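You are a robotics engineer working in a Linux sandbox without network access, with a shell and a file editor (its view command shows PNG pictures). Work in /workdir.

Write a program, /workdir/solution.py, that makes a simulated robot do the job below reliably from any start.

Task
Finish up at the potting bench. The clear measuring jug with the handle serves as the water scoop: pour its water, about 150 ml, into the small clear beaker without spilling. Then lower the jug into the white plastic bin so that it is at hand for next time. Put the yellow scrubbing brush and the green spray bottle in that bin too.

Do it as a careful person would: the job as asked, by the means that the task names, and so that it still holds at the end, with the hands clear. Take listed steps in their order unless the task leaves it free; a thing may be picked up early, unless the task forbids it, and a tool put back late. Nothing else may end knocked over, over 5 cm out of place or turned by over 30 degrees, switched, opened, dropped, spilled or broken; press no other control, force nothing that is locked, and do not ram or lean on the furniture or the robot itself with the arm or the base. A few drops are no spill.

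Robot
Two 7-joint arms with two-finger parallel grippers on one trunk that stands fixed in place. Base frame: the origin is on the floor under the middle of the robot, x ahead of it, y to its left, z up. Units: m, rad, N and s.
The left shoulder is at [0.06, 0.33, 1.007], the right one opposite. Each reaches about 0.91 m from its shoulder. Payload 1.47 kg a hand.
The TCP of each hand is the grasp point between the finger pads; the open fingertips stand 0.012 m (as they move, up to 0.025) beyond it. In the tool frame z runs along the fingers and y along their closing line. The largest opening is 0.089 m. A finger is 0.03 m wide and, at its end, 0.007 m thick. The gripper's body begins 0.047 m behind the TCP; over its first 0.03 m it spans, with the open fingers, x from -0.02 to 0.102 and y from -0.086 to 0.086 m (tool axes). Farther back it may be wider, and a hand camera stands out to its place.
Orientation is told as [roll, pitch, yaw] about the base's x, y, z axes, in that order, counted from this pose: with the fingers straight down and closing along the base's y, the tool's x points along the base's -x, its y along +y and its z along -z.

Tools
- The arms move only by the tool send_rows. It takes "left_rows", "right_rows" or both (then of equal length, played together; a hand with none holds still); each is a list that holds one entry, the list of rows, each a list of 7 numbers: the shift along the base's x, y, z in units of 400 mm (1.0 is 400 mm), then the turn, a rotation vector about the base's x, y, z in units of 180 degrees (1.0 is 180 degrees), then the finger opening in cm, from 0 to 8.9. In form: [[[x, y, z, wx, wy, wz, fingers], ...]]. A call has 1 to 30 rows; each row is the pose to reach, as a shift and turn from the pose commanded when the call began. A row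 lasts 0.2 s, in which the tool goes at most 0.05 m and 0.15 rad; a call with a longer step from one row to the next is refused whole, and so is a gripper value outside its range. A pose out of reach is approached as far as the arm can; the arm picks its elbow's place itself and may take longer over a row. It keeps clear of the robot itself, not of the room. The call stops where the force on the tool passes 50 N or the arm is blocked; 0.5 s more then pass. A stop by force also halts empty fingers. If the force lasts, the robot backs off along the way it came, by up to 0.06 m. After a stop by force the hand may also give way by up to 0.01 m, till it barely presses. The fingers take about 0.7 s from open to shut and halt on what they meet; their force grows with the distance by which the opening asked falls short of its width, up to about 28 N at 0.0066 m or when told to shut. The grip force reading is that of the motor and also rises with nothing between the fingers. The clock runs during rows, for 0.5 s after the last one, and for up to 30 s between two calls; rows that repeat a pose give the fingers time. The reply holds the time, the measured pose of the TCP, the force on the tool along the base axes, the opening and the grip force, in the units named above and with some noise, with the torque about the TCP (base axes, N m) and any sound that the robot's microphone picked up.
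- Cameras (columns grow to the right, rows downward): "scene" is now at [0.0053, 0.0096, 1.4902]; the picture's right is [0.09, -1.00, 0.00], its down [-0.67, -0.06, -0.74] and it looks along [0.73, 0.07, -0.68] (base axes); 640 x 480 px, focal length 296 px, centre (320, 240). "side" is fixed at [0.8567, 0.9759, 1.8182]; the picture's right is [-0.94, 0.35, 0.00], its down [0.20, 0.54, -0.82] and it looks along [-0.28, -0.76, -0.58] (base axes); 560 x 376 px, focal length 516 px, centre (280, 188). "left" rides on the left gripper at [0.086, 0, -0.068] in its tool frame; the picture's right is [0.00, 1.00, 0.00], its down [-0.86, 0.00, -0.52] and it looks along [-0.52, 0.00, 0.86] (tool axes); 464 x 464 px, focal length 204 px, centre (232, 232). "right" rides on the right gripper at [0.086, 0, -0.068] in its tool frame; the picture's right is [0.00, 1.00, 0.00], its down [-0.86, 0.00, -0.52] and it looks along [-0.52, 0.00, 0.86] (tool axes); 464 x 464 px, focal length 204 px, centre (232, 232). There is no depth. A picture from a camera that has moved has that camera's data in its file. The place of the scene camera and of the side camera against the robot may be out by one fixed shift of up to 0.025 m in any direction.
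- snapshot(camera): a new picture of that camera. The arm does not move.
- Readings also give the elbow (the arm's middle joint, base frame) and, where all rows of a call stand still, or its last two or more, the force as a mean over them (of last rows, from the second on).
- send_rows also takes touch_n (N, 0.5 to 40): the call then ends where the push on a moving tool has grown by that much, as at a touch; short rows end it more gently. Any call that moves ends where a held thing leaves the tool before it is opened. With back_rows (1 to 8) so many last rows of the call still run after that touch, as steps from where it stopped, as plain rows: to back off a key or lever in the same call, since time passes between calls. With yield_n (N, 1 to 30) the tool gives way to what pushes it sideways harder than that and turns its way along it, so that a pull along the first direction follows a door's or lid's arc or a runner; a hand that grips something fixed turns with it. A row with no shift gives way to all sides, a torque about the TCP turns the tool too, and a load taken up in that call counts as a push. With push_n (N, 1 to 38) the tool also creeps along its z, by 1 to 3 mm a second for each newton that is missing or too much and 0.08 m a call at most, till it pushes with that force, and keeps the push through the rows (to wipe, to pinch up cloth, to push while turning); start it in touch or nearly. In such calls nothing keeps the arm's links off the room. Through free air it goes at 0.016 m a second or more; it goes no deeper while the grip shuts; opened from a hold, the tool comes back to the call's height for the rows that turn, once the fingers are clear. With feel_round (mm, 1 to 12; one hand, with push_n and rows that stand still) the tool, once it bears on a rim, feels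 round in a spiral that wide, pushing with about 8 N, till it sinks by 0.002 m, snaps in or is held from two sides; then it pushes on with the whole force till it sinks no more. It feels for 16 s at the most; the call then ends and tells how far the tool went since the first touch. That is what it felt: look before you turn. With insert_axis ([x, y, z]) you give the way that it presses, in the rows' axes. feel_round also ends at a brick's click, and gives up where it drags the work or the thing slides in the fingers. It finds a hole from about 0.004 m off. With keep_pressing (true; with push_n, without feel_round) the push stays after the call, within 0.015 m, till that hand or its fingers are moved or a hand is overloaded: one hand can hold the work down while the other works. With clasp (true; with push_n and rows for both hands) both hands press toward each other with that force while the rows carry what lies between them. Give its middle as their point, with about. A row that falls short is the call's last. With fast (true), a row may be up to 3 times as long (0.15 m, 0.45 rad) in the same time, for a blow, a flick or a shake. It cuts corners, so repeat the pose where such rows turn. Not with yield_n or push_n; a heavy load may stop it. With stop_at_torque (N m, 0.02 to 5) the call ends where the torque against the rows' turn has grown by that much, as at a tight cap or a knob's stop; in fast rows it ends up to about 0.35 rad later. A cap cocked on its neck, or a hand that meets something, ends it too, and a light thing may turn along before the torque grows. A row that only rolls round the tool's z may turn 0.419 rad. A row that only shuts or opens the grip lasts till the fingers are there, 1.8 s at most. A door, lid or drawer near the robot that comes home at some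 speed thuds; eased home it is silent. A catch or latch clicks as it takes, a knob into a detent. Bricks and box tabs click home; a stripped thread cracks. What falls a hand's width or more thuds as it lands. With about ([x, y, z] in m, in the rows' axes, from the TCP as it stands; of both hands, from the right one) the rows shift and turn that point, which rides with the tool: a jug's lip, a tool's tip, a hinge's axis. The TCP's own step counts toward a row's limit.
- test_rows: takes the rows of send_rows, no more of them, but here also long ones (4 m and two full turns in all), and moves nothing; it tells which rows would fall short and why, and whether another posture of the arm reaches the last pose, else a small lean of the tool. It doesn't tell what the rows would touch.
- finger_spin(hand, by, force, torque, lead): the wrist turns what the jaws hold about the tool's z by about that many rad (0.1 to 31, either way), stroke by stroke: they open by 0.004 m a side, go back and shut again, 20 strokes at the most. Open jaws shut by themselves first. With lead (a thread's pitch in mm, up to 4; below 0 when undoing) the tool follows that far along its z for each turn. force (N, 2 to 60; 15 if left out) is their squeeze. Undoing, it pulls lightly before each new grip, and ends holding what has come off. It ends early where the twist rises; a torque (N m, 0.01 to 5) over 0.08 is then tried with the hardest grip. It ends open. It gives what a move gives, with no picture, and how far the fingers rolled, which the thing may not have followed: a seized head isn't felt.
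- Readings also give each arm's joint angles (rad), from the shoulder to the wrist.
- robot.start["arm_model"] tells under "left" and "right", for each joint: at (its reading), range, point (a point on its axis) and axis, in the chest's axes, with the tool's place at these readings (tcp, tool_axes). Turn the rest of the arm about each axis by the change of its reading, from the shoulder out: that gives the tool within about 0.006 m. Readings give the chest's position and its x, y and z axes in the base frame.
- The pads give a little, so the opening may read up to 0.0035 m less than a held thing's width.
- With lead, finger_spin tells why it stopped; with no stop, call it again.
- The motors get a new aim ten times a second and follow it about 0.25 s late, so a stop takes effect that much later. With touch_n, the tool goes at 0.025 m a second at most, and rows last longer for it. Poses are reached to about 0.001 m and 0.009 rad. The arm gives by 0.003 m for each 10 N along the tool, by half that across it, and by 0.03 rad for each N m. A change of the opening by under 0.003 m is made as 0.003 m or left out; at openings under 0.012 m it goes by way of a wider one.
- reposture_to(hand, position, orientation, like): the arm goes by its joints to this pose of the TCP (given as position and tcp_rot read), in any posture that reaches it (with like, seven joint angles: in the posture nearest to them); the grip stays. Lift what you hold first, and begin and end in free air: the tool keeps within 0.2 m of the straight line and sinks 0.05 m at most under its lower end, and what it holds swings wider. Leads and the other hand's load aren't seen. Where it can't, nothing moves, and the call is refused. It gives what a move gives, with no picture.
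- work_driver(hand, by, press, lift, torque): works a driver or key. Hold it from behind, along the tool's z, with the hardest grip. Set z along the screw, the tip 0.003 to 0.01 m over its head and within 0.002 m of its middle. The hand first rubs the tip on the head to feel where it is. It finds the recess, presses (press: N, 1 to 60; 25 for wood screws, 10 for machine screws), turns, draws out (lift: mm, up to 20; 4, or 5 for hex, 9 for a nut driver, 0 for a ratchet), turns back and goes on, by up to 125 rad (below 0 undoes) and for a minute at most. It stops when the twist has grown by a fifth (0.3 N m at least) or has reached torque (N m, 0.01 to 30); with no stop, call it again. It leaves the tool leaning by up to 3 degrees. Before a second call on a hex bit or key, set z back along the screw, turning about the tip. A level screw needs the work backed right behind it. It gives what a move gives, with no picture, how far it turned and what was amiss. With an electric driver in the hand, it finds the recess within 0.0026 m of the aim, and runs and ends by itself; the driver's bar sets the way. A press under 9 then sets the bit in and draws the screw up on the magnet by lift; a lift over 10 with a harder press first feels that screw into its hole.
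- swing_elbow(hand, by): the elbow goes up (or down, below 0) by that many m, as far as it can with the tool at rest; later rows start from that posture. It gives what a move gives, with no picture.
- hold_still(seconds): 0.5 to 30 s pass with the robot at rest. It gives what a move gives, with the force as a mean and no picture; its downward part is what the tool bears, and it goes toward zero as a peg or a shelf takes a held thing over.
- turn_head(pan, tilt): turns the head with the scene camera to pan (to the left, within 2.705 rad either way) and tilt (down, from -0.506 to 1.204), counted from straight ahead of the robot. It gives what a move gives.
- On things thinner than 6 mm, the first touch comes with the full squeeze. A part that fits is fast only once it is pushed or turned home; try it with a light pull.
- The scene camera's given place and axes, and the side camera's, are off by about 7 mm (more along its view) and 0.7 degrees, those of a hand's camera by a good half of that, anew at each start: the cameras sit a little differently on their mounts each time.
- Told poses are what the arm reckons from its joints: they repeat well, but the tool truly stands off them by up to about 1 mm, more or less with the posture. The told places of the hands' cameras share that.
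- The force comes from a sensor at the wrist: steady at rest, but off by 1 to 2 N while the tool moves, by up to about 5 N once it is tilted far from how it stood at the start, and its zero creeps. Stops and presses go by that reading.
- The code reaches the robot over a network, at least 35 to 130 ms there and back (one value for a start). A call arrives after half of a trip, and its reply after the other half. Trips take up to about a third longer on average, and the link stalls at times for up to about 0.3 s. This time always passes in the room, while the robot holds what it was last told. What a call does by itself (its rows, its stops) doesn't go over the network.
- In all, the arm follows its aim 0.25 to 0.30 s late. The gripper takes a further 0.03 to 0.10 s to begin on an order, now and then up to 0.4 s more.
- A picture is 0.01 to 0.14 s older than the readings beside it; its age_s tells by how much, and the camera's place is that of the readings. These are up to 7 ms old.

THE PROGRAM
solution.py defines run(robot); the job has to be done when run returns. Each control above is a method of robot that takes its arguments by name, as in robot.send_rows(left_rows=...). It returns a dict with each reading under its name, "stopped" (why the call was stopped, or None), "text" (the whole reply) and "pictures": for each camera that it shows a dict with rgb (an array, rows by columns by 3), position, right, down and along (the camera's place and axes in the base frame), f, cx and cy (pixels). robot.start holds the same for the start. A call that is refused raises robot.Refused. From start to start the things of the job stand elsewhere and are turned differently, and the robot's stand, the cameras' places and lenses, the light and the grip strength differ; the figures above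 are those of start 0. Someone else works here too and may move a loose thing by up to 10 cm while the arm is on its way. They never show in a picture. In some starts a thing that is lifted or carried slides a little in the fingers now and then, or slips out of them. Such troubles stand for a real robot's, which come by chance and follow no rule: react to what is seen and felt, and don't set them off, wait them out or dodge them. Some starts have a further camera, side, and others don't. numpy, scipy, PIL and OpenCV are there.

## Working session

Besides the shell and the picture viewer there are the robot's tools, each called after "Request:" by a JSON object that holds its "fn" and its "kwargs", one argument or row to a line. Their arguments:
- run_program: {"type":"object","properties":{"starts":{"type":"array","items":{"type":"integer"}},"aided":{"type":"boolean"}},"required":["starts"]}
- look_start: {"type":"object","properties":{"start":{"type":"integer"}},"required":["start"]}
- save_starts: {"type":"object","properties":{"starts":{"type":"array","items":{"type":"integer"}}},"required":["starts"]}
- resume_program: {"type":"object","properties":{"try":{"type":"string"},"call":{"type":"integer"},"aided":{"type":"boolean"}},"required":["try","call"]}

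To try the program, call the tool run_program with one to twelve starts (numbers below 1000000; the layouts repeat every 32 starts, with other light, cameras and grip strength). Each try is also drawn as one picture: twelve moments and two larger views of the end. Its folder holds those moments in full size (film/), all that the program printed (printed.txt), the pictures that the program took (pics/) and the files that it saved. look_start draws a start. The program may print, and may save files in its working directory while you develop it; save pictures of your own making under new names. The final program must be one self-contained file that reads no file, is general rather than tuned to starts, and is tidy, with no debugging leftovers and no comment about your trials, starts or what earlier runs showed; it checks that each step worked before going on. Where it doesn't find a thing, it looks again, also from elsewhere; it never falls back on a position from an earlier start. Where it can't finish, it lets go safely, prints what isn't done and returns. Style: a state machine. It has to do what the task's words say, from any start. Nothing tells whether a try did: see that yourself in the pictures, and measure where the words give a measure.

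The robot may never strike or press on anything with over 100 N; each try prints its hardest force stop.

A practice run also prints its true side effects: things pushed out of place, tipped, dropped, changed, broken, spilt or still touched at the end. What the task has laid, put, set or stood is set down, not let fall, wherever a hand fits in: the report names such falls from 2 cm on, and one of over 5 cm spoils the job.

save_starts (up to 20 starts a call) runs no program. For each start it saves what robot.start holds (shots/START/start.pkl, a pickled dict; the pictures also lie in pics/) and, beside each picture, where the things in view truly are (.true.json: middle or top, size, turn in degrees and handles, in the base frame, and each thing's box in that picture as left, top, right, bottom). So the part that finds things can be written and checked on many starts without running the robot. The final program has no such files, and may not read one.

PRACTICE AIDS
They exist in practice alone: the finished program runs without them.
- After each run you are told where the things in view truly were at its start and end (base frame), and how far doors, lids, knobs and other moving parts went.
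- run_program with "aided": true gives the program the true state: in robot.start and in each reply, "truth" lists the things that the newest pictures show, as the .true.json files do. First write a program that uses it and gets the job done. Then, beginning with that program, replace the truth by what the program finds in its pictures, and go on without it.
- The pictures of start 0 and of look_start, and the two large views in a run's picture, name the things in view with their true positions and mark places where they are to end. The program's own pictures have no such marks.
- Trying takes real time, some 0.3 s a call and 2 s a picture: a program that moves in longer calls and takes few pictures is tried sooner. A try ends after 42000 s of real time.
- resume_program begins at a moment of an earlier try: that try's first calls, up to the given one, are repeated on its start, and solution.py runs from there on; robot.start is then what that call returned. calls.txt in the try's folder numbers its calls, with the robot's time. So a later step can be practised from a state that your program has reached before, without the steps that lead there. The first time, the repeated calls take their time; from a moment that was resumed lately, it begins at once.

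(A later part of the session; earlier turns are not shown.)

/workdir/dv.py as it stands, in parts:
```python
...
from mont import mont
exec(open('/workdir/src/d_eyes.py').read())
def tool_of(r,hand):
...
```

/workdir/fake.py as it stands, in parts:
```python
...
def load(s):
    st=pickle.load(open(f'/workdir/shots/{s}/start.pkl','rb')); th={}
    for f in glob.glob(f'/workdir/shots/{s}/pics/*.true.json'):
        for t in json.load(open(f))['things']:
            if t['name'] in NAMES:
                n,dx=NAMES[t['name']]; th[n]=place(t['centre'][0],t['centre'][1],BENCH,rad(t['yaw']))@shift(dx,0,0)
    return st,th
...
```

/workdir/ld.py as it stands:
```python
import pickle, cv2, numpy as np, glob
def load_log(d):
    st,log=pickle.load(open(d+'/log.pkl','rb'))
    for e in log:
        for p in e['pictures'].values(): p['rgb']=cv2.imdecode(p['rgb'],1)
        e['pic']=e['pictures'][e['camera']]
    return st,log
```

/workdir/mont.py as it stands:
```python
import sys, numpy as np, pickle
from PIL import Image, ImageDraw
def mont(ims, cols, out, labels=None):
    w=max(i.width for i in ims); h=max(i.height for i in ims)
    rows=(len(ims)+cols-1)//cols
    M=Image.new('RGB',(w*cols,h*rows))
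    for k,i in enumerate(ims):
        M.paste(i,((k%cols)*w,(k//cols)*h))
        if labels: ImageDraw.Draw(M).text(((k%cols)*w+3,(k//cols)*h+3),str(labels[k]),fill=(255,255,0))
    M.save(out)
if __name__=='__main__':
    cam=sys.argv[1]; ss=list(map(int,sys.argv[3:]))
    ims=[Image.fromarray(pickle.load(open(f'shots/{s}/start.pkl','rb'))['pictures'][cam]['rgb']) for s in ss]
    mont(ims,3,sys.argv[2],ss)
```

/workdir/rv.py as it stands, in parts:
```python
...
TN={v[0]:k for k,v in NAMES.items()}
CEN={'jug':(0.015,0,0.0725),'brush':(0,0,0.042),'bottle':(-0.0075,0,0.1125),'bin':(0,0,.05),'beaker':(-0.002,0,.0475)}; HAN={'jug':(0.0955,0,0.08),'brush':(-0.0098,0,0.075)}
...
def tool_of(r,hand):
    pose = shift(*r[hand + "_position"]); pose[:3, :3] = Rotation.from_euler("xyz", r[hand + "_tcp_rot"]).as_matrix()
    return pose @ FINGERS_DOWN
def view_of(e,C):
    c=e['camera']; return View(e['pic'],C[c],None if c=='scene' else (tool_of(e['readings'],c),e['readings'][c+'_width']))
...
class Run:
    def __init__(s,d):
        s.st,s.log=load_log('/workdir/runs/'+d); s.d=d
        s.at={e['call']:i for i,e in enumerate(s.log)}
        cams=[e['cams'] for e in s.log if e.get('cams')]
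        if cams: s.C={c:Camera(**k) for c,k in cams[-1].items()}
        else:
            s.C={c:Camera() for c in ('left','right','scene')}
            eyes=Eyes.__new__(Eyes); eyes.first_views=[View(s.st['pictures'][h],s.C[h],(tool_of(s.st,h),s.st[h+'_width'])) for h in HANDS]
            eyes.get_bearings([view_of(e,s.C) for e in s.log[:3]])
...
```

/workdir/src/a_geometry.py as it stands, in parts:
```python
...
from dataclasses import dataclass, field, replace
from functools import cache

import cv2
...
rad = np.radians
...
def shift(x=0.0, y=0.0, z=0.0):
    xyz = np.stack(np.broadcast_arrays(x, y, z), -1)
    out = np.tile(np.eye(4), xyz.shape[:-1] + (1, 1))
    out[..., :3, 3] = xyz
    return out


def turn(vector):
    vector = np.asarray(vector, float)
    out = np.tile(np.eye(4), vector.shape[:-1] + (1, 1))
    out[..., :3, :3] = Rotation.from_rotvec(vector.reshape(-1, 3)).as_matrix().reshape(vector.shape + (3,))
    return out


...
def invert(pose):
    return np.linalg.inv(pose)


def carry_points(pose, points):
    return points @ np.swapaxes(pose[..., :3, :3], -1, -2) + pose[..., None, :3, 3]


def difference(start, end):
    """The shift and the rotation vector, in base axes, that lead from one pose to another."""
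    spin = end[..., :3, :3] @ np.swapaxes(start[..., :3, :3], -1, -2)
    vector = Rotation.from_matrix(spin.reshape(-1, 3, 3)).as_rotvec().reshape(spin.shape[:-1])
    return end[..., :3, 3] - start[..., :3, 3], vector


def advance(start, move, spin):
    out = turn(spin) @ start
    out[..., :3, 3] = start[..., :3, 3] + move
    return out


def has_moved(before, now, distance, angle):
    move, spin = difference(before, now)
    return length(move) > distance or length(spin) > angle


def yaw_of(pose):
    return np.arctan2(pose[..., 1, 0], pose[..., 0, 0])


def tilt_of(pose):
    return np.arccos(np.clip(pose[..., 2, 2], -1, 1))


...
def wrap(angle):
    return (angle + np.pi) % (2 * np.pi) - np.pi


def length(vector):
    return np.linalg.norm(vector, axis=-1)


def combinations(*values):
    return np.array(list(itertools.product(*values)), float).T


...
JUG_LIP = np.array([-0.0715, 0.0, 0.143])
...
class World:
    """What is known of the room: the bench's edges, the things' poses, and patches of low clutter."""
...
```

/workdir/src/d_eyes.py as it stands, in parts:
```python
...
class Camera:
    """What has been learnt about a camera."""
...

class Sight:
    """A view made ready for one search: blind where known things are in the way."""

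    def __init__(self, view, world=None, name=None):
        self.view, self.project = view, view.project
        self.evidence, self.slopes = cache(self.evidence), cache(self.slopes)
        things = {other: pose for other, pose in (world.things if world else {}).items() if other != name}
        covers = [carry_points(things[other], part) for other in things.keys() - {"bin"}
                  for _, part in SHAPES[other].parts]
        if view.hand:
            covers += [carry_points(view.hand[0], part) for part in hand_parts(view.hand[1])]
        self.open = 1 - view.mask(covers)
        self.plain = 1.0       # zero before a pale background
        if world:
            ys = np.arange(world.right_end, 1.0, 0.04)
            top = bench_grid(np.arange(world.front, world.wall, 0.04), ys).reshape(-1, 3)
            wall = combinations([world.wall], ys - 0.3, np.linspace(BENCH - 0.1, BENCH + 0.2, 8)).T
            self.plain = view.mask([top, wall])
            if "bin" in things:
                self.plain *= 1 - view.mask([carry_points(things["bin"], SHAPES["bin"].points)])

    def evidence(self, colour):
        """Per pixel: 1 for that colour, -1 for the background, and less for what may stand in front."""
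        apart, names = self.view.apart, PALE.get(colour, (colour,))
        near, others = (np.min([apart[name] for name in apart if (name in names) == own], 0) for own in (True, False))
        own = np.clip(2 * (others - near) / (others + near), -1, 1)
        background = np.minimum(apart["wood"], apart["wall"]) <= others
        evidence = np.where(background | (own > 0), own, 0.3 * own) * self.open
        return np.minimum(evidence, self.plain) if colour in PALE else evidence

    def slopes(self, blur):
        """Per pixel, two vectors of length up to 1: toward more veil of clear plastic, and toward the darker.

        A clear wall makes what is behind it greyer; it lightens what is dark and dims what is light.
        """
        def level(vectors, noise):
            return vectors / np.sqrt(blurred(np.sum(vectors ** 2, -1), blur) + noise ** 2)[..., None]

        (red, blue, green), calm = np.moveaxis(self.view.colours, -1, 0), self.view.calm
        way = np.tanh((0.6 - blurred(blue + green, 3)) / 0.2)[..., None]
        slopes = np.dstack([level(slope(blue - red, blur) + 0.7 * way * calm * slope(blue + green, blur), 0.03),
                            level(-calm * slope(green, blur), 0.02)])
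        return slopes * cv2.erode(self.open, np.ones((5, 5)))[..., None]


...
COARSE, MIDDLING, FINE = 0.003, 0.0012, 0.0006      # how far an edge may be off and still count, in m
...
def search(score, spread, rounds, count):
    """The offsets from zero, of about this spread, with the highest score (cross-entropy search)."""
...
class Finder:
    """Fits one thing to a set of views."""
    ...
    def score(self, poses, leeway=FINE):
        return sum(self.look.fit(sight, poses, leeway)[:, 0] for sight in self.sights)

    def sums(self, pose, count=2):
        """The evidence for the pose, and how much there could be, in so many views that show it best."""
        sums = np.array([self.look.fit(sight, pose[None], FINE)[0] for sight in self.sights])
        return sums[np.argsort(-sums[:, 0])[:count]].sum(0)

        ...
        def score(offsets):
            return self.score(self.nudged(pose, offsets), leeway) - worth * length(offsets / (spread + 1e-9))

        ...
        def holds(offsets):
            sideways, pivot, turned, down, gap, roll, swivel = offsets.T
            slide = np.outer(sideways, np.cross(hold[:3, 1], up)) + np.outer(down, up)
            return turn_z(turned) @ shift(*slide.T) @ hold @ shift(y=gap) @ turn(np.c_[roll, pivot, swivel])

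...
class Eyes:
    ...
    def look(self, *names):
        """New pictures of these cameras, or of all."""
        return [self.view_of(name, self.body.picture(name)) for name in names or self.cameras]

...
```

```bash
cd /workdir && cat >> rv.py <<'EOF'
from scipy.optimize import least_squares
SIZE={'jug':(0.173,0.12,0.145),'brush':(0.163,0.063,0.084),'bottle':(0.099,0.053,0.225)}
def true_pose(n,t,guess):
    corners=np.array(CEN[n])+combinations(*[(-a/2,a/2) for a in t['size']]).T
    def pose(x): return advance(guess,x[:3],x[3:])
    def res(x):
        P=pose(x); r=[*(carry_points(P,np.array([CEN[n]]))[0]-t['centre'])/0.0004,(np.degrees(tilt_of(P))-t.get('tilt',0))/0.4]
        if n in HAN and t.get('handles'): r+=[*(carry_points(P,np.array([HAN[n]]))[0]-t['handles'][0])/0.0004]
        if np.degrees(tilt_of(P))<50: r.append(np.degrees(wrap(yaw_of(P)-rad(t['yaw'])))/0.6)
        if 'foot_top_z' in t:
            z=carry_points(P,corners)[:,2]; r+=[(z.min()-t['foot_top_z'][0])/0.0005,(z.max()-t['foot_top_z'][1])/0.0005]
        return np.r_[r,x[3:]/0.3]
    s=least_squares(res,np.zeros(6),x_scale=[.001]*3+[.01]*3); return pose(s.x),np.abs(s.fun).max()
EOF
cat > q5.py <<'EOF'
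from rv import *
for d in sorted(glob.glob('runs/011_*'))+sorted(glob.glob('runs/014_*')):
    calls=pickle.load(open(d+'/calls.pkl','rb')); st,log=pickle.load(open(d+'/log.pkl','rb')); last=None
    for e in log:
        E=e['errand']
        if not E or E['hold'] is None: last=None; continue
        t=[t for t in e['truth'] if t['name']==TN[E['name']]]
        if not t: continue
        tool=tool_of(e['readings'],E['hand']); P,r=true_pose(E['name'],t[0],tool@invert(E['grip'] if last is None else last)); H=invert(P)@tool
        ref=E['grip'] if last is None else last
        D=invert(H)@ref   # motion of the thing in the tool frame
        mv=D[:3,3]; sp=np.degrees(Rotation.from_matrix(D[:3,:3]).as_rotvec())
        if length(mv)>0.0025 or length(sp)>2.5:
            print(d[-10:],e['call'],E['name'],'FIRST' if last is None else [x for x in e['tags'] if x not in('call','picture','look','g','<listcomp>')][1],'tool mm',(mv*1000).round(),'deg',sp.round(),'g in tool',(-tool[2,:3]).round(2),'res',round(r,1))
        last=H
EOF
OMP_NUM_THREADS=1 python3 q5.py | cut -c1-170
```

```text
11_start33 19 jug FIRST tool mm [ 1. -1. -3.] deg [1. 0. 1.] g in tool [-0.71 -0.08  0.7 ] res 1.0
11_start33 25 jug run tool mm [-4.  3.  6.] deg [2. 2. 1.] g in tool [-0.42 -0.15  0.9 ] res 0.9
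11_start33 37 jug pour tool mm [ 1.  2. -1.] deg [1. 2. 1.] g in tool [-0.42 -0.14  0.9 ] res 0.8
11_start33 102 bottle FIRST tool mm [ 1. -1.  2.] deg [-11.  -1.   2.] g in tool [-0.98  0.    0.21] res 0.7
11_start34 19 jug FIRST tool mm [ 3. -2. -2.] deg [-2. -1. -1.] g in tool [-0.42  0.09  0.9 ] res 0.5
11_start34 29 jug pour tool mm [-2.  1.  2.] deg [1. 4. 1.] g in tool [0.34 0.18 0.92] res 0.8
11_start34 37 jug pour tool mm [ 1. -2. -1.] deg [-2. -0. -1.] g in tool [-0.09  0.14  0.99] res 0.7
11_start34 86 brush bring tool mm [-2.  0.  7.] deg [0. 0. 0.] g in tool [-0.26 -0.    0.97] res 0.4
11_start34 91 brush set_down tool mm [-1.  0.  3.] deg [ 0.  0. -0.] g in tool [-0.26  0.01  0.97] res 0.7
11_start34 120 bottle bring tool mm [-2. -7.  4.] deg [-2.  1. -4.] g in tool [-0.94 -0.    0.34] res 0.3
11_start34 121 bottle run tool mm [-3.  1. -0.] deg [0. 1. 0.] g in tool [-0.94 -0.    0.34] res 0.7
11_start35 39 jug bring tool mm [-3. -3.  4.] deg [-2.  7. -1.] g in tool [-0.7   0.08  0.7 ] res 1.3
11_start35 104 bottle run tool mm [-20.  -1.  20.] deg [ 1.  0. -1.] g in tool [-0.64  0.    0.77] res 0.7
11_start36 22 jug take tool mm [ 1. -2. -1.] deg [-1. -0. -1.] g in tool [-0.57  0.09  0.82] res 1.1
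11_start36 39 jug bring tool mm [-2.  2.  1.] deg [1. 0. 2.] g in tool [-0.57  0.08  0.82] res 1.1
11_start36 68 jug FIRST tool mm [-2. -2. -1.] deg [-2.  0. -0.] g in tool [-0.71 -0.09  0.7 ] res 1.1
11_start38 17 jug FIRST tool mm [ 1.  0. -2.] deg [ 1.  0. -0.] g in tool [-0.57 -0.08  0.82] res 1.0
11_start38 27 jug pour tool mm [-2. -2.  1.] deg [-2.  1. -2.] g in tool [ 0.17 -0.18  0.97] res 0.4
11_start38 100 bottle FIRST tool mm [-2.  0.  2.] deg [-0. -0.  0.] g in tool [-0.65  0.    0.76] res 0.7
11_start38 105 bottle run tool mm [-314.  -56.  131.] deg [-70.  -7. -59.] g in tool [-0.65 -0.    0.76] res 5.3
11_start38 106 bottle run tool mm [-1.  7.  8.] deg [ 0. -1.  0.] g in tool [-0.65 -0.    0.76] res 0.7
11_start38 107 bottle run tool mm [-8. -8. -9.] deg [-1.  2. -1.] g in tool [-0.65 -0.    0.76] res 0.1
11_start39 23 jug run tool mm [-1.  2.  3.] deg [ 2. -0.  1.] g in tool [-0.26  0.15  0.96] res 0.9
11_start39 27 jug pour tool mm [-3.  1.  2.] deg [-0.  5.  1.] g in tool [0.17 0.18 0.97] res 1.6
11_start39 37 jug bring tool mm [ 0. -1.  2.] deg [ 0.  0. -0.] g in tool [-0.58  0.09  0.81] res 1.3
11_start39 110 bottle set_down tool mm [0. 4. 8.] deg [ 1. -2.  2.] g in tool [-0.94  0.    0.34] res 0.2
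11_start40 22 jug take tool mm [-16.  -1.  14.] deg [-3. -0.  3.] g in tool [-0.7   0.08  0.71] res 0.3
11_start40 29 jug pour tool mm [-23.  50.  53.] deg [22. 19. 23.] g in tool [-0.03 -0.12  0.99] res 4.6
11_start40 37 jug pour tool mm [ -5. -20.  -5.] deg [-8.  7. -6.] g in tool [-0.43 -0.    0.9 ] res 3.8
11_start40 39 jug run tool mm [-305.  -32.  -60.] deg [ 6. 36. -9.] g in tool [-0.71  0.08  0.7 ] res 60.4
11_start40 40 jug run tool mm [-5.  3. -4.] deg [-1.  0.  1.] g in tool [-0.71  0.08  0.7 ] res 56.8
11_start40 41 jug run tool mm [-3.  1. -2.] deg [-1.  0.  1.] g in tool [-0.71  0.08  0.7 ] res 54.3
11_start40 98 bottle FIRST tool mm [1. 2. 3.] deg [12. -1. -2.] g in tool [-0.98 -0.    0.21] res 0.7
11_start40 103 bottle bring tool mm [-3. -0. -0.] deg [-3. -0.  1.] g in tool [-0.98 -0.    0.21] res 0.7
11_start42 71 jug pour tool mm [ 1. -3. -1.] deg [-2.  5. -1.] g in tool [-0.42  0.14  0.9 ] res 0.8
11_start42 105 brush take tool mm [-2. -0. 19.] deg [-1. -0. -0.] g in tool [-0.26 -0.    0.97] res 0.7
11_start42 107 brush bring tool mm [-1. -1.  7.] deg [-2. -2. -1.] g in tool [-0.26  0.01  0.97] res 4.8
11_start42 141 bottle bring tool mm [0. 1. 7.] deg [ 1. -2. -0.] g in tool [-0.94 -0.    0.34] res 0.2
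11_start43 37 jug bring tool mm [-1. -1.  2.] deg [-0. -1. -2.] g in tool [-0.7  -0.08  0.7 ] res 1.1
11_start43 100 bottle FIRST tool mm [ 0. -1. -0.] deg [-5. -0.  1.] g in tool [-0.98 -0.    0.2 ] res 0.7
11_start50 19 jug FIRST tool mm [ 2. -1. -2.] deg [-1.  0. -2.] g in tool [-0.7   0.09  0.71] res 1.1
11_start50 102 bottle FIRST tool mm [1. 1. 2.] deg [ 7. -1. -1.] g in tool [-0.98 -0.    0.21] res 0.4
11_start60 26 jug run tool mm [-11.  -0.  14.] deg [ 0.  3. -0.] g in tool [-0.42  0.14  0.89] res 0.7
11_start60 38 jug pour tool mm [ 2. -3. -1.] deg [-1.  0. -1.] g in tool [-0.42  0.14  0.9 ] res 0.8
11_start60 40 jug bring tool mm [-2. -0.  5.] deg [-1.  1. -1.] g in tool [-0.71  0.09  0.7 ] res 0.7
11_start60 74 brush bring tool mm [-2.  0.  5.] deg [0. 1. 0.] g in tool [-0.5   0.    0.86] res 0.6
11_start60 108 bottle bring tool mm [-1.  5. 10.] deg [ 1. -2.  3.] g in tool [-0.94  0.    0.34] res 0.7
014_start0 20 jug FIRST tool mm [ 2.  1. -2.] deg [-1.  0. -0.] g in tool [-0.57  0.08  0.82] res 0.5
014_start0 92 jug pour tool mm [ 1. -2. -1.] deg [-2. -0. -2.] g in tool [0.45 0.16 0.88] res 0.1
014_start0 190 bottle FIRST tool mm [-1. -1. -4.] deg [-0. -0. -0.] g in tool [-0.98  0.    0.21] res 0.7
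14_start10 54 jug FIRST tool mm [-1. -1. -2.] deg [-1.  2.  1.] g in tool [-0.7  -0.08  0.71] res 0.7
14_start10 146 bottle FIRST tool mm [-0. -1. -5.] deg [-0.  0.  0.] g in tool [-0.98  0.    0.21] res 0.7
```

```bash
cd /workdir && cat > mk_hold.py <<'EOF'
"""Collects the in-hand pictures of recorded runs into one small file per thing."""
from rv import *
import os
out=pickle.load(open('v/holds.pkl','rb')) if os.path.exists('v/holds.pkl') else {}
cal=pickle.load(open('v/cal.pkl','rb'))
for d in sorted(glob.glob('runs/011_*'))+sorted(glob.glob('runs/01[4-9]_*'))+sorted(glob.glob('runs/0[2-9]?_*')):
    if d in out or not os.path.exists(d+'/log.pkl'): continue
    st,log=pickle.load(open(d+'/log.pkl','rb'))
    if not any(e['truth'] for e in log): continue
    if d in cal: C,w0=cal[d]
    else:
        R=Run(d[5:]); C={c:dict(vars(v)) for c,v in R.C.items()}; w0=None
    seqs=[]; last=None
    for i,e in enumerate(log):
        E=e['errand']
        if not E or E['hold'] is None: last=None; continue
        if e['camera']!=E['hand']: continue
        t=[t for t in e['truth'] if t['name']==TN[E['name']]]
        if not t: continue
        tool=tool_of(e['readings'],E['hand']); P,r=true_pose(E['name'],t[0],tool@invert(E['grip'] if last is None else last)); H=invert(P)@tool
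        if r>3 and has_moved(H,E['grip'],0.04,0.4): continue
        if last is None: seqs.append(dict(name=E['name'],grip=E['grip'],checks=[]))
        last=H
        grp=[f for f in log[max(i-2,0):i+3] if abs(f['call']-e['call'])<=2 and f['camera']!=e['camera'] and f['readings']['time_s']==e['readings']['time_s']]
        w={**(w0 or e['world']),'things':e['world']['things']}
        seqs[-1]['checks'].append(dict(call=e['call'],tool=tool,true=H,world=w,pics=[{k:f[k] for k in('camera','pictures','readings')} for f in [e]+grp]))
    out[d]=(C,seqs); print(d,[(s['name'],len(s['checks'])) for s in seqs])
pickle.dump(out,open('v/holds.pkl','wb'))
EOF
OMP_NUM_THREADS=1 python3 mk_hold.py; ls -la v/holds.pkl
cat > hv.py <<'EOF'
from rv import *
def sequences(name):
    for d,(C,seqs) in pickle.load(open('/workdir/v/holds.pkl','rb')).items():
        C={c:Camera(**k) for c,k in C.items()}
        for s in seqs:
            if s['name']==name:
                for c in s['checks']:
                    for f in c['pics']:
                        p=f['pictures'][f['camera']]; f['pic']={**p,'rgb':cv2.imdecode(p['rgb'],1)}
                    c['views']=[view_of(f,C) for f in c['pics']]; c['world']=World(**c['world'])
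                yield d[5:].replace('_start','/'),s
                s['checks']=None
def lip(h): return carry_points(invert(h),JUG_LIP[None])[0]
EOF
cat > h1.py <<'EOF'
from hv import *
WOB=np.array([.0015]*3+[.02]*3)
def wob(o): return shift(*o[:,:3].T)@turn(o[:,3:])
for d,s in sequences('jug'):
    hold=s['grip']; bias=None; out=[]
    for c in s['checks']:
        F=Finder('jug',c['views'][:1],c['world']); tool=c['tool']; poss=F.sums(tool@invert(hold))[1]; worth=0.01*poss
        if bias is None:
            f=lambda o,l: F.score(tool@wob(o)@invert(hold),l)-worth*((o/WOB)**2).sum(1)
            o=search(lambda o:f(o,MIDDLING),WOB,6,150); o=o+search(lambda m:f(o+m,FINE),WOB/2,8,150); bias=wob(o[None])[0]
            ref=c['true']
        q=lambda h:F.score((tool@bias@invert(h))[None])[0]/poss
        # oracle: true change applied to hold
        ho=s['grip']@invert(ref)@c['true']
        out.append(f"{c['call']}: t{np.degrees(tilt_of(tool@invert(c['true']))):.0f} d{1000*length(lip(c['true'])-lip(ref)):.0f} q{q(hold):.2f}")
    print(d,f"lip0 {1000*length(lip(ref)-lip(s['grip'])):.0f}",' | '.join(out[:9]),flush=True)
EOF
OMP_NUM_THREADS=1 python3 h1.py
```

```text
runs/011_start33 [('jug', 8), ('brush', 5), ('bottle', 5)]
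runs/011_start34 [('jug', 8), ('brush', 5), ('bottle', 5)]
runs/011_start35 [('jug', 8), ('brush', 5), ('bottle', 6)]
runs/011_start36 [('jug', 8), ('jug', 5), ('brush', 5), ('bottle', 5)]
runs/011_start37 [('jug', 8), ('brush', 5)]
runs/011_start38 [('jug', 8), ('brush', 5), ('bottle', 2)]
runs/011_start39 [('jug', 8), ('brush', 5), ('bottle', 5)]
runs/011_start40 [('jug', 3), ('brush', 5), ('bottle', 5)]
runs/011_start42 [('jug', 5), ('jug', 8), ('brush', 5), ('bottle', 5)]
runs/011_start43 [('jug', 8), ('brush', 5), ('bottle', 5)]
runs/011_start50 [('jug', 8), ('brush', 5), ('bottle', 5)]
runs/011_start60 [('jug', 8), ('brush', 5), ('bottle', 5)]
runs/014_start0 [('jug', 23), ('brush', 3), ('bottle', 3)]
runs/014_start10 [('jug', 3), ('jug', 7), ('brush', 3), ('bottle', 3)]
-rw-r--r-- 1 agent agent 145336867 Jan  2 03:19 v/holds.pkl
011/33 lip0 2 19: t1 d0 q0.74 | 22: t1 d1 q0.70 | 27: t18 d7 q0.14 | 29: t43 d6 q0.17 | 37: t16 d4 q0.12 | 39: t7 d6 q0.12 | 42: t7 d5 q0.12 | 44: t7 d5 q0.05
011/34 lip0 3 19: t2 d0 q0.67 | 22: t2 d2 q0.65 | 27: t19 d2 q0.24 | 29: t40 d6 q0.04 | 37: t15 d5 q0.08 | 39: t6 d6 q0.08 | 42: t6 d6 q0.07 | 44: t6 d6 q0.06
011/35 lip0 1 19: t1 d0 q0.63 | 22: t2 d1 q0.56 | 27: t20 d2 q0.27 | 29: t44 d2 q0.36 | 37: t19 d2 q0.33 | 39: t9 d6 q0.17 | 42: t8 d5 q0.17 | 44: t9 d6 q0.12
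011/36 lip0 2 19: t1 d0 q0.67 | 22: t2 d3 q0.54 | 27: t20 d2 q0.36 | 29: t45 d3 q0.34 | 37: t20 d4 q0.39 | 39: t1 d1 q0.14 | 42: t2 d1 q0.13 | 44: t2 d2 q0.13
011/36 lip0 5 68: t1 d0 q0.28 | 71: t2 d2 q0.26 | 73: t2 d2 q0.22 | 76: t2 d1 q0.16 | 78: t2 d1 q0.13
011/37 lip0 4 19: t1 d0 q0.66 | 22: t1 d1 q0.63 | 27: t20 d2 q0.42 | 29: t45 d2 q0.35 | 37: t20 d2 q0.40 | 39: t2 d3 q0.28 | 42: t2 d3 q0.21 | 44: t2 d2 q0.14
011/38 lip0 2 17: t1 d0 q0.71 | 20: t1 d0 q0.69 | 25: t21 d2 q0.34 | 27: t45 d3 q0.31 | 35: t20 d3 q0.27 | 37: t2 d5 q0.23 | 40: t2 d5 q0.01 | 42: t2 d3 q0.13
011/39 lip0 2 17: t1 d0 q0.74 | 20: t1 d1 q0.29 | 25: t20 d4 q0.12 | 27: t40 d6 q0.17 | 35: t16 d5 q0.14 | 37: t6 d3 q0.01 | 40: t5 d4 q0.02 | 42: t5 d3 q0.00
011/40 lip0 3 19: t1 d0 q0.70 | 22: t1 d23 q0.10 | 27: t20 d23 q-0.01
011/42 lip0 4 19: t1 d0 q0.60 | 22: t1 d1 q0.58 | 24: t2 d1 q0.51 | 27: t2 d1 q0.48 | 29: t2 d3 q0.53
011/42 lip0 1 53: t1 d0 q0.66 | 56: t2 d2 q0.55 | 61: t19 d2 q0.24 | 63: t45 d1 q0.25 | 71: t15 d7 q0.16 | 73: t6 d5 q0.20 | 76: t6 d4 q0.23 | 78: t5 d6 q0.07
011/43 lip0 4 17: t1 d0 q0.62 | 20: t2 d0 q0.60 | 25: t18 d2 q0.54 | 27: t43 d4 q0.52 | 35: t18 d3 q0.47 | 37: t2 d2 q0.20 | 40: t2 d2 q0.21 | 42: t2 d2 q0.12
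011/50 lip0 3 19: t2 d0 q0.61 | 22: t2 d1 q0.56 | 27: t19 d2 q0.27 | 29: t45 d2 q0.31 | 37: t19 d2 q0.25 | 39: t3 d2 q0.23 | 42: t3 d2 q0.21 | 44: t2 d1 q0.20
011/60 lip0 2 19: t1 d0 q0.57 | 22: t2 d2 q0.53 | 28: t17 d15 q0.08 | 30: t42 d15 q0.11 | 38: t17 d15 q0.15 | 40: t6 d19 q-0.00 | 43: t6 d18 q0.03 | 45: t5 d19 q0.02
014/0 lip0 3 20: t1 d0 q0.69 | 23: t1 d2 q0.59 | 28: t19 d2 q0.48 | 32: t44 d3 q0.45 | 36: t61 d1 q0.38 | 42: t20 d3 q0.44 | 47: t19 d2 q0.45 | 51: t44 d1 q0.40 | 55: t62 d3 q0.38
014/10 lip0 5 20: t2 d0 q0.53 | 23: t2 d2 q0.50 | 26: t2 d2 q0.43
014/10 lip0 6 54: t2 d0 q0.67 | 57: t2 d1 q0.65 | 60: t17 d3 q0.63 | 64: t42 d4 q0.51 | 68: t56 d2 q0.44 | 78: t16 d3 q0.55 | 82: t1 d3 q0.20
```

```bash
cd /workdir && cat > h2.py <<'EOF'
from hv import *
WOB=np.array([.0015]*3+[.02]*3)
def wob(o): return shift(*o[:,:3].T)@turn(o[:,3:])
def first(F,tool,hold):
    worth=0.01*F.sums(tool@invert(hold))[1]
    f=lambda o,l: F.score(tool@wob(o)@invert(hold),l)-worth*((o/WOB)**2).sum(1)
    o=search(lambda o:f(o,MIDDLING),WOB,6,150); o=o+search(lambda m:f(o+m,FINE),WOB/2,8,150); return wob(o[None])[0]
def track(F,tool,hold,bias,play,gain,K):
    worth=0.01*F.sums(tool@bias@invert(hold))[1]
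    down=-tool[2,:3]*(1,0,1); down/=length(down); side=np.cross(down,(0,1,0))
    def holds(o):
        mv=np.outer(o[:,0],down)+np.outer(o[:,1],side)+np.outer(o[:,2],(0,1,0))
        return hold@invert(shift(*mv.T)@turn(o[:,3:]))
    def score(o,l=FINE,k=1.0):
        return F.score(tool@bias@invert(holds(o)),l)-k*worth*(((o/play)**2).sum(1)+(np.minimum(o[:,0],0)/0.002)**2)
    def close(o,sp,l,k): return o+search(lambda m:score(o+m,l,k),sp*play,8,150)
    same=close(0*play,0.1,FINE,20*K)
    others=[close(close(f,0.3,MIDDLING,K),0.15,FINE,K) for f in (same,close(same,1.0,COARSE,K))]
    g=score(np.array(others),FINE,K)-score(same[None],FINE,K); b=others[np.argmax(g)]
    if g.max()>gain*worth: return holds(b[None])[0],g.max()/worth
    return hold,g.max()/worth
VAR=eval(sys.argv[1]); res={k:[] for k in range(len(VAR))}
for d,s in sequences('jug'):
    Fs=[Finder('jug',c['views'][:1],c['world']) for c in s['checks'][:9]]; bias=first(Fs[0],s['checks'][0]['tool'],s['grip'])
    for k,(play,gain,K) in enumerate(VAR):
        hold=s['grip']; out=[]
        for F,c in zip(Fs[1:],s['checks'][1:]):
            hold,g=track(F,c['tool'],hold,bias,np.array(play),gain,K)
            e=1000*length(lip(hold)-lip(c['true'])); a=np.degrees(length(difference(hold,c['true'])[1])); e0=1000*length(lip(s['grip'])-lip(c['true']))
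            ft=1000*length(invert(hold)[:3,3]-invert(c['true'])[:3,3])
            out.append(f"{e0:.0f}>{e:.0f}/{a:.0f}"+('*' if g>gain else '')); res[k].append((e,a,ft,e0))
        print(d,k,' '.join(out),flush=True)
for k,r in res.items(): r=np.array(r); print(VAR[k],'mean',r.mean(0).round(1),'p90',np.percentile(r,90,0).round(1),'max',r.max(0).round(1))
EOF
export OMP_NUM_THREADS=1; (python3 h2.py "[((.010,.0015,.0003,.015,.07,.015),5,1)]" > v/h2a.txt & python3 h2.py "[((.010,.001,.0003,.01,.05,.01),8,2)]" > v/h2b.txt; wait); cat v/h2a.txt v/h2b.txt
```

```text
Shell command timed out.
Tool interaction exceeded 880.0 seconds.
```

```bash

```

```text
(no output)
```

```bash
cd /workdir; pkill -f h2.py; free -m; cat v/h2a.txt v/h2b.txt
```

```text
               total        used        free      shared  buff/cache   available
Mem:            3984         288        3794          13          52        3696
Swap:              0           0           0
011/33 0 2>2/1 4>2/3* 3>1/2 3>4/4 4>6/5 4>4/5* 4>5/5
011/34 0 4>4/2 2>2/3 6>6/7* 6>4/5* 7>5/5 7>5/5 7>5/5
011/35 0 2>2/2 3>3/2 3>3/3 2>2/2 6>5/4* 6>5/4 7>5/5
011/36 0 4>4/2 3>3/2 4>4/3 5>5/3 3>3/1 3>3/2 3>3/2
011/36 0 6>6/2 6>6/2 6>6/2 4>4/2
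011/37 0 3>3/1 2>2/2* 2>2/1* 2>2/1 3>3/3 2>3/2 3>3/2
011/38 0 2>2/1 1>3/4* 4>4/2 5>4/1 6>6/2 5>8/3* 5>8/3
011/39 0 2>2/1 1>1/2 5>3/3* 4>3/2 2>2/3 3>2/3 3>2/3
011/40 0 20>4/3* 21>4/3
011/42 0 4>4/2 4>4/2 5>5/2 4>4/2
011/42 0 2>2/1 3>4/3* 2>3/3 8>4/3* 7>1/4 6>1/4 8>1/3
011/33 0 2>2/1 4>2/3* 3>2/2 3>5/4 4>4/4* 4>3/4 4>4/4
011/34 0 4>4/2 2>2/3 6>5/7* 6>5/4* 7>6/4 7>6/5 7>6/5
011/35 0 2>2/2 3>3/2 3>3/3 2>2/2 6>5/4* 6>5/4 7>5/5
011/36 0 4>4/2 3>3/2 4>4/3 5>5/3 3>3/1 3>3/2 3>3/2
011/36 0 6>6/2 6>6/2 6>6/2 4>4/2
011/37 0 3>3/1 2>2/1 2>2/1 2>2/1 3>3/2 2>2/2 3>3/2
011/38 0 2>2/1 1>1/2 4>4/2 5>4/2* 6>6/2 5>6/3* 5>5/2*
011/39 0 2>2/1 1>1/2 5>7/8* 4>6/3* 2>4/3 3>4/3 3>5/3
011/40 0 20>3/3* 21>4/3
011/42 0 4>4/2 4>4/2 5>5/2 4>4/2
011/42 0 2>2/1 3>3/2 2>2/1 8>4/3* 7>1/4 6>1/4 8>2/3
```

```bash
cd /workdir && python3 - <<'EOF'
p='src/d_eyes.py'; s=open(p).read()
s=s.replace('''        self.view, self.project = view, view.project
        self.evidence, self.slopes = cache(self.evidence), cache(self.slopes)
''','''        self.view, self.project = view, view.project
        self.memory = {}
''')
s=s.replace('''class Sight:
''','''def remembered(method):
    """Keeps what the method returns in the memory of its object."""
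    def recall(self, key):
        if key not in self.memory:
            self.memory[key] = method(self, key)
        return self.memory[key]
    return recall


class Sight:
''')
s=s.replace("    def evidence(self, colour):","    @remembered\n    def evidence(self, colour):").replace("    def slopes(self, blur):","    @remembered\n    def slopes(self, blur):")
open(p,'w').write(s)
p='src/a_geometry.py'; s=open(p).read(); s=s.replace("from functools import cache\n",""); open(p,'w').write(s)
import pickle,os
os.makedirs('v/holds',exist_ok=True)
for d,x in pickle.load(open('v/holds.pkl','rb')).items(): pickle.dump(x,open(f'v/holds/{d[5:]}.pkl','wb'))
os.remove('v/holds.pkl')
s=open('mk_hold.py').read()
s=s.replace("out=pickle.load(open('v/holds.pkl','rb')) if os.path.exists('v/holds.pkl') else {}\n","").replace("if d in out or","if os.path.exists(f'v/holds/{d[5:]}.pkl') or").replace("out[d]=(C,seqs);","pickle.dump((C,seqs),open(f'v/holds/{d[5:]}.pkl','wb'));").replace("pickle.dump(out,open('v/holds.pkl','wb'))\n","")
open('mk_hold.py','w').write(s)
s=open('hv.py').read()
s=s.replace("def sequences(name):\n    for d,(C,seqs) in pickle.load(open('/workdir/v/holds.pkl','rb')).items():\n","def sequences(name,pat='*',most=9):\n    for d in sorted(glob.glob(f'/workdir/v/holds/{pat}.pkl')):\n        C,seqs=pickle.load(open(d,'rb')); d='runs/'+d.split('/')[-1][:-4]\n").replace("                for c in s['checks']:\n","                s['checks']=s['checks'][:most]\n                for c in s['checks']:\n")
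open('hv.py','w').write(s)
s=open('h2.py').read()
s=s[:s.index('VAR=eval')]+'''name=sys.argv[1]; VAR=eval(sys.argv[2]); res={k:[] for k in range(len(VAR))}
pt=lambda h: lip(h) if name=='jug' else invert(h)[:3,3]
for d,s in sequences(name):
    Fs=[Finder(name,c['views'][:1],c['world']) for c in s['checks']]; bias=first(Fs[0],s['checks'][0]['tool'],s['grip'])
    for k,(play,gain,K) in enumerate(VAR):
        hold=s['grip']; out=[]
        for F,c in zip(Fs[1:],s['checks'][1:]):
            hold,g=track(F,c['tool'],hold,bias,np.array(play),gain,K)
            e=1000*length(pt(hold)-pt(c['true'])); a=np.degrees(length(difference(hold,c['true'])[1])); e0=1000*length(pt(s['grip'])-pt(c['true']))
            ft=1000*length(invert(hold)[:3,3]-invert(c['true'])[:3,3])
            out.append(f"{e0:.0f}>{e:.0f}/{a:.0f}"+(f'*{g:.0f}' if g>gain else '')); res[k].append((e,a,ft,e0))
        print(d,k,' '.join(out),flush=True)
for k,r in res.items(): r=np.array(r); print(VAR[k],'mean',r.mean(0).round(1),'p90',np.percentile(r,90,0).round(1),'max',r.max(0).round(1))
'''
s=s.replace('6,150)','6,F.look.tries)').replace('8,150)','8,F.look.tries)')
open('h2.py','w').write(s)
EOF
export OMP_NUM_THREADS=1; (timeout 400 python3 h2.py jug "[((.010,.0015,.0003,.015,.07,.015),5,1)]" > v/h2a.txt & timeout 400 python3 h2.py brush "[((.010,.002,.0003,.015,.03,.015),2,1)]" > v/h2b.txt; timeout 400 python3 h2.py bottle "[((.010,.002,.0003,.015,.03,.015),2,1)]" >> v/h2b.txt; wait); tail -n 8 v/h2a.txt; cat v/h2b.txt
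```

```text
011/42 0 2>2/1 3>4/3*5 2>3/3 8>4/3*24 7>1/4 6>1/4 8>1/3
011/43 0 4>4/2 6>6/3 7>7/3 7>7/3 4>4/2 5>5/2 5>7/3*6
011/50 0 3>3/2 5>5/5*6 4>4/5 4>5/4 4>5/4 5>5/4 3>4/3
011/60 0 1>1/2 13>4/4*61 13>4/3 13>6/4 17>7/5*37 16>8/5 17>8/5
014/0 0 2>2/1 4>4/2 5>5/2 3>3/1 4>4/2 4>4/2 3>3/1*6 4>5/2
014/10 0 5>5/2 5>5/2
014/10 0 5>5/2 5>5/2 5>5/2 5>5/2 5>5/2 4>4/2
((0.01, 0.0015, 0.0003, 0.015, 0.07, 0.015), 5, 1) mean [4.1 2.8 4.9 5.1] p90 [5.9 4.7 8.4 6.9] max [ 8.3  7.4 18.2 20.7]
011/33 0 1>1/0 2>2/1 1>1/0 1>1/0
011/34 0 1>1/0 8>8/0 8>8/0 11>11/1
011/35 0 0>0/0 1>1/0 1>1/0 1>1/0
011/36 0 1>1/0 1>1/1 1>1/1 1>1/1
011/37 0 2>2/0 2>2/0 2>2/0 2>2/1
011/38 0 1>1/1 1>1/1 1>1/0 1>1/0
011/39 0 1>1/0 1>1/0 1>1/0 1>1/0
011/40 0 1>1/0 1>1/0 1>1/0 1>1/0
011/42 0 19>6/1*4 26>13/4 25>12/4 26>13/4
011/43 0 1>1/0 0>0/0 0>0/0 0>0/0
011/50 0 1>1/1 1>1/1 1>1/1 1>1/0
011/60 0 1>1/0 5>5/1 6>6/1 5>5/1
014/0 0 2>2/1 2>2/1
014/10 0 0>0/0 1>1/0
((0.01, 0.002, 0.0003, 0.015, 0.03, 0.015), 2, 1) mean [2.4 0.6 2.4 3.4] p90 [7.7 1.  7.7 7.9] max [13.1  3.9 13.1 25.8]
011/33 0 2>2/11 3>3/11 3>3/11 2>2/11
011/34 0 1>1/0 13>21/5*8 14>20/5 14>11/4*13
011/35 0 29>3/1*19 29>3/1 29>7/2*3 29>6/1 30>7/2
011/36 0 1>1/0 1>1/0 1>1/0 1>9/1*2
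011/38 0 3>3/0
011/39 0 1>1/0 2>2/0 3>3/0 8>8/3
011/40 0 3>5/12*5 4>4/9 4>4/9 4>4/9
011/42 0 1>1/0 2>2/2 2>2/2 3>12/3*10
011/43 0 2>2/5 2>2/5 2>2/5 1>1/5
011/50 0 4>4/7*2 3>4/6 3>4/6 4>4/7
011/60 0 1>1/0 8>8/4 8>7/4*2 7>7/4*4
014/0 0 3>3/1 5>5/0
014/10 0 5>5/0 5>5/1
((0.01, 0.002, 0.0003, 0.015, 0.03, 0.015), 2, 1) mean [4.6 3.9 4.6 6.6] p90 [ 8.9  9.9  8.9 21.5] max [20.8 11.7 20.8 29.6]
```

```bash
cd /workdir && sed -e "s/c\['views'\]\[:1\]/c['views']/; s/bias=first(Fs\[0\],s\['checks'\]\[0\]\['tool'\],s\['grip'\])/bias=np.eye(4)/; s/(f'\*{g:.0f}' if g>gain else '')/(f'*{g:.0f}' if g>gain else '')+'m'*(len(F.sights)>1)/" h2.py > h3.py; export OMP_NUM_THREADS=1; (timeout 400 python3 h3.py brush "[((.010,.001,.0003,.01,.02,.01),2,0.5)]" > v/h2a.txt & timeout 400 python3 h3.py bottle "[((.010,.001,.0003,.01,.02,.01),3,1)]" > v/h2b.txt; wait); cat v/h2a.txt v/h2b.txt
```

```text
011/33 0 1>1/0 2>2/1m 1>1/0m 1>1/0
011/34 0 1>1/0 8>8/0m 8>8/0m 11>11/1
011/35 0 0>0/0 1>1/0m 1>1/0m 1>1/0
011/36 0 1>1/0 1>1/1m 1>1/1m 1>1/1
011/37 0 2>2/0 2>2/0m 2>2/0m 2>2/1
011/38 0 1>1/1 1>1/1m 1>1/0m 1>1/0
011/39 0 1>1/0 1>1/0m 1>1/0m 1>1/0
011/40 0 1>1/0 1>1/0m 1>1/0m 1>1/0
011/42 0 19>5/1*4 26>12/4m 25>5/4*2m 26>6/4
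011/43 0 1>1/0 0>0/0m 0>0/0m 0>0/0
011/50 0 1>1/1 1>1/1m 1>1/1m 1>1/0
011/60 0 1>1/0 5>5/1m 6>6/1m 5>5/1
014/0 0 2>2/1 2>2/1m
014/10 0 0>0/0 1>1/0m
((0.01, 0.001, 0.0003, 0.01, 0.02, 0.01), 2, 0.5) mean [2.1 0.6 2.1 3.4] p90 [5.7 1.  5.7 7.9] max [11.5  4.4 11.5 25.8]
011/33 0 2>4/11*7 3>7/11*4m 3>7/11m 2>6/10
011/34 0 1>1/0 13>17/4*9m 14>15/4m 14>8/3*8
011/35 0 29>2/1*27m 29>2/1m 29>1/1m 29>2/0m 30>4/1*6
011/36 0 1>1/0 1>6/2*5m 1>5/2m 1>5/1
011/38 0 3>3/0
011/39 0 1>1/0 2>2/0m 3>3/0m 8>8/3
011/40 0 3>3/12 4>5/9*4m 4>5/9m 4>8/9*6
011/42 0 1>1/0 2>2/2m 2>2/2m 3>3/2
011/43 0 2>1/5*3 2>1/5m 2>1/5m 1>3/5*3
011/50 0 4>6/7*8 3>6/7m 3>5/6m 4>6/7
011/60 0 1>1/0 8>9/5*4m 8>9/5m 7>9/5
014/0 0 3>3/1 5>5/0m
014/10 0 5>5/0 5>5/1m
((0.01, 0.001, 0.0003, 0.01, 0.02, 0.01), 3, 1) mean [4.6 3.8 4.6 6.6] p90 [ 8.6  9.7  8.6 21.5] max [16.9 12.  16.9 29.6]
```

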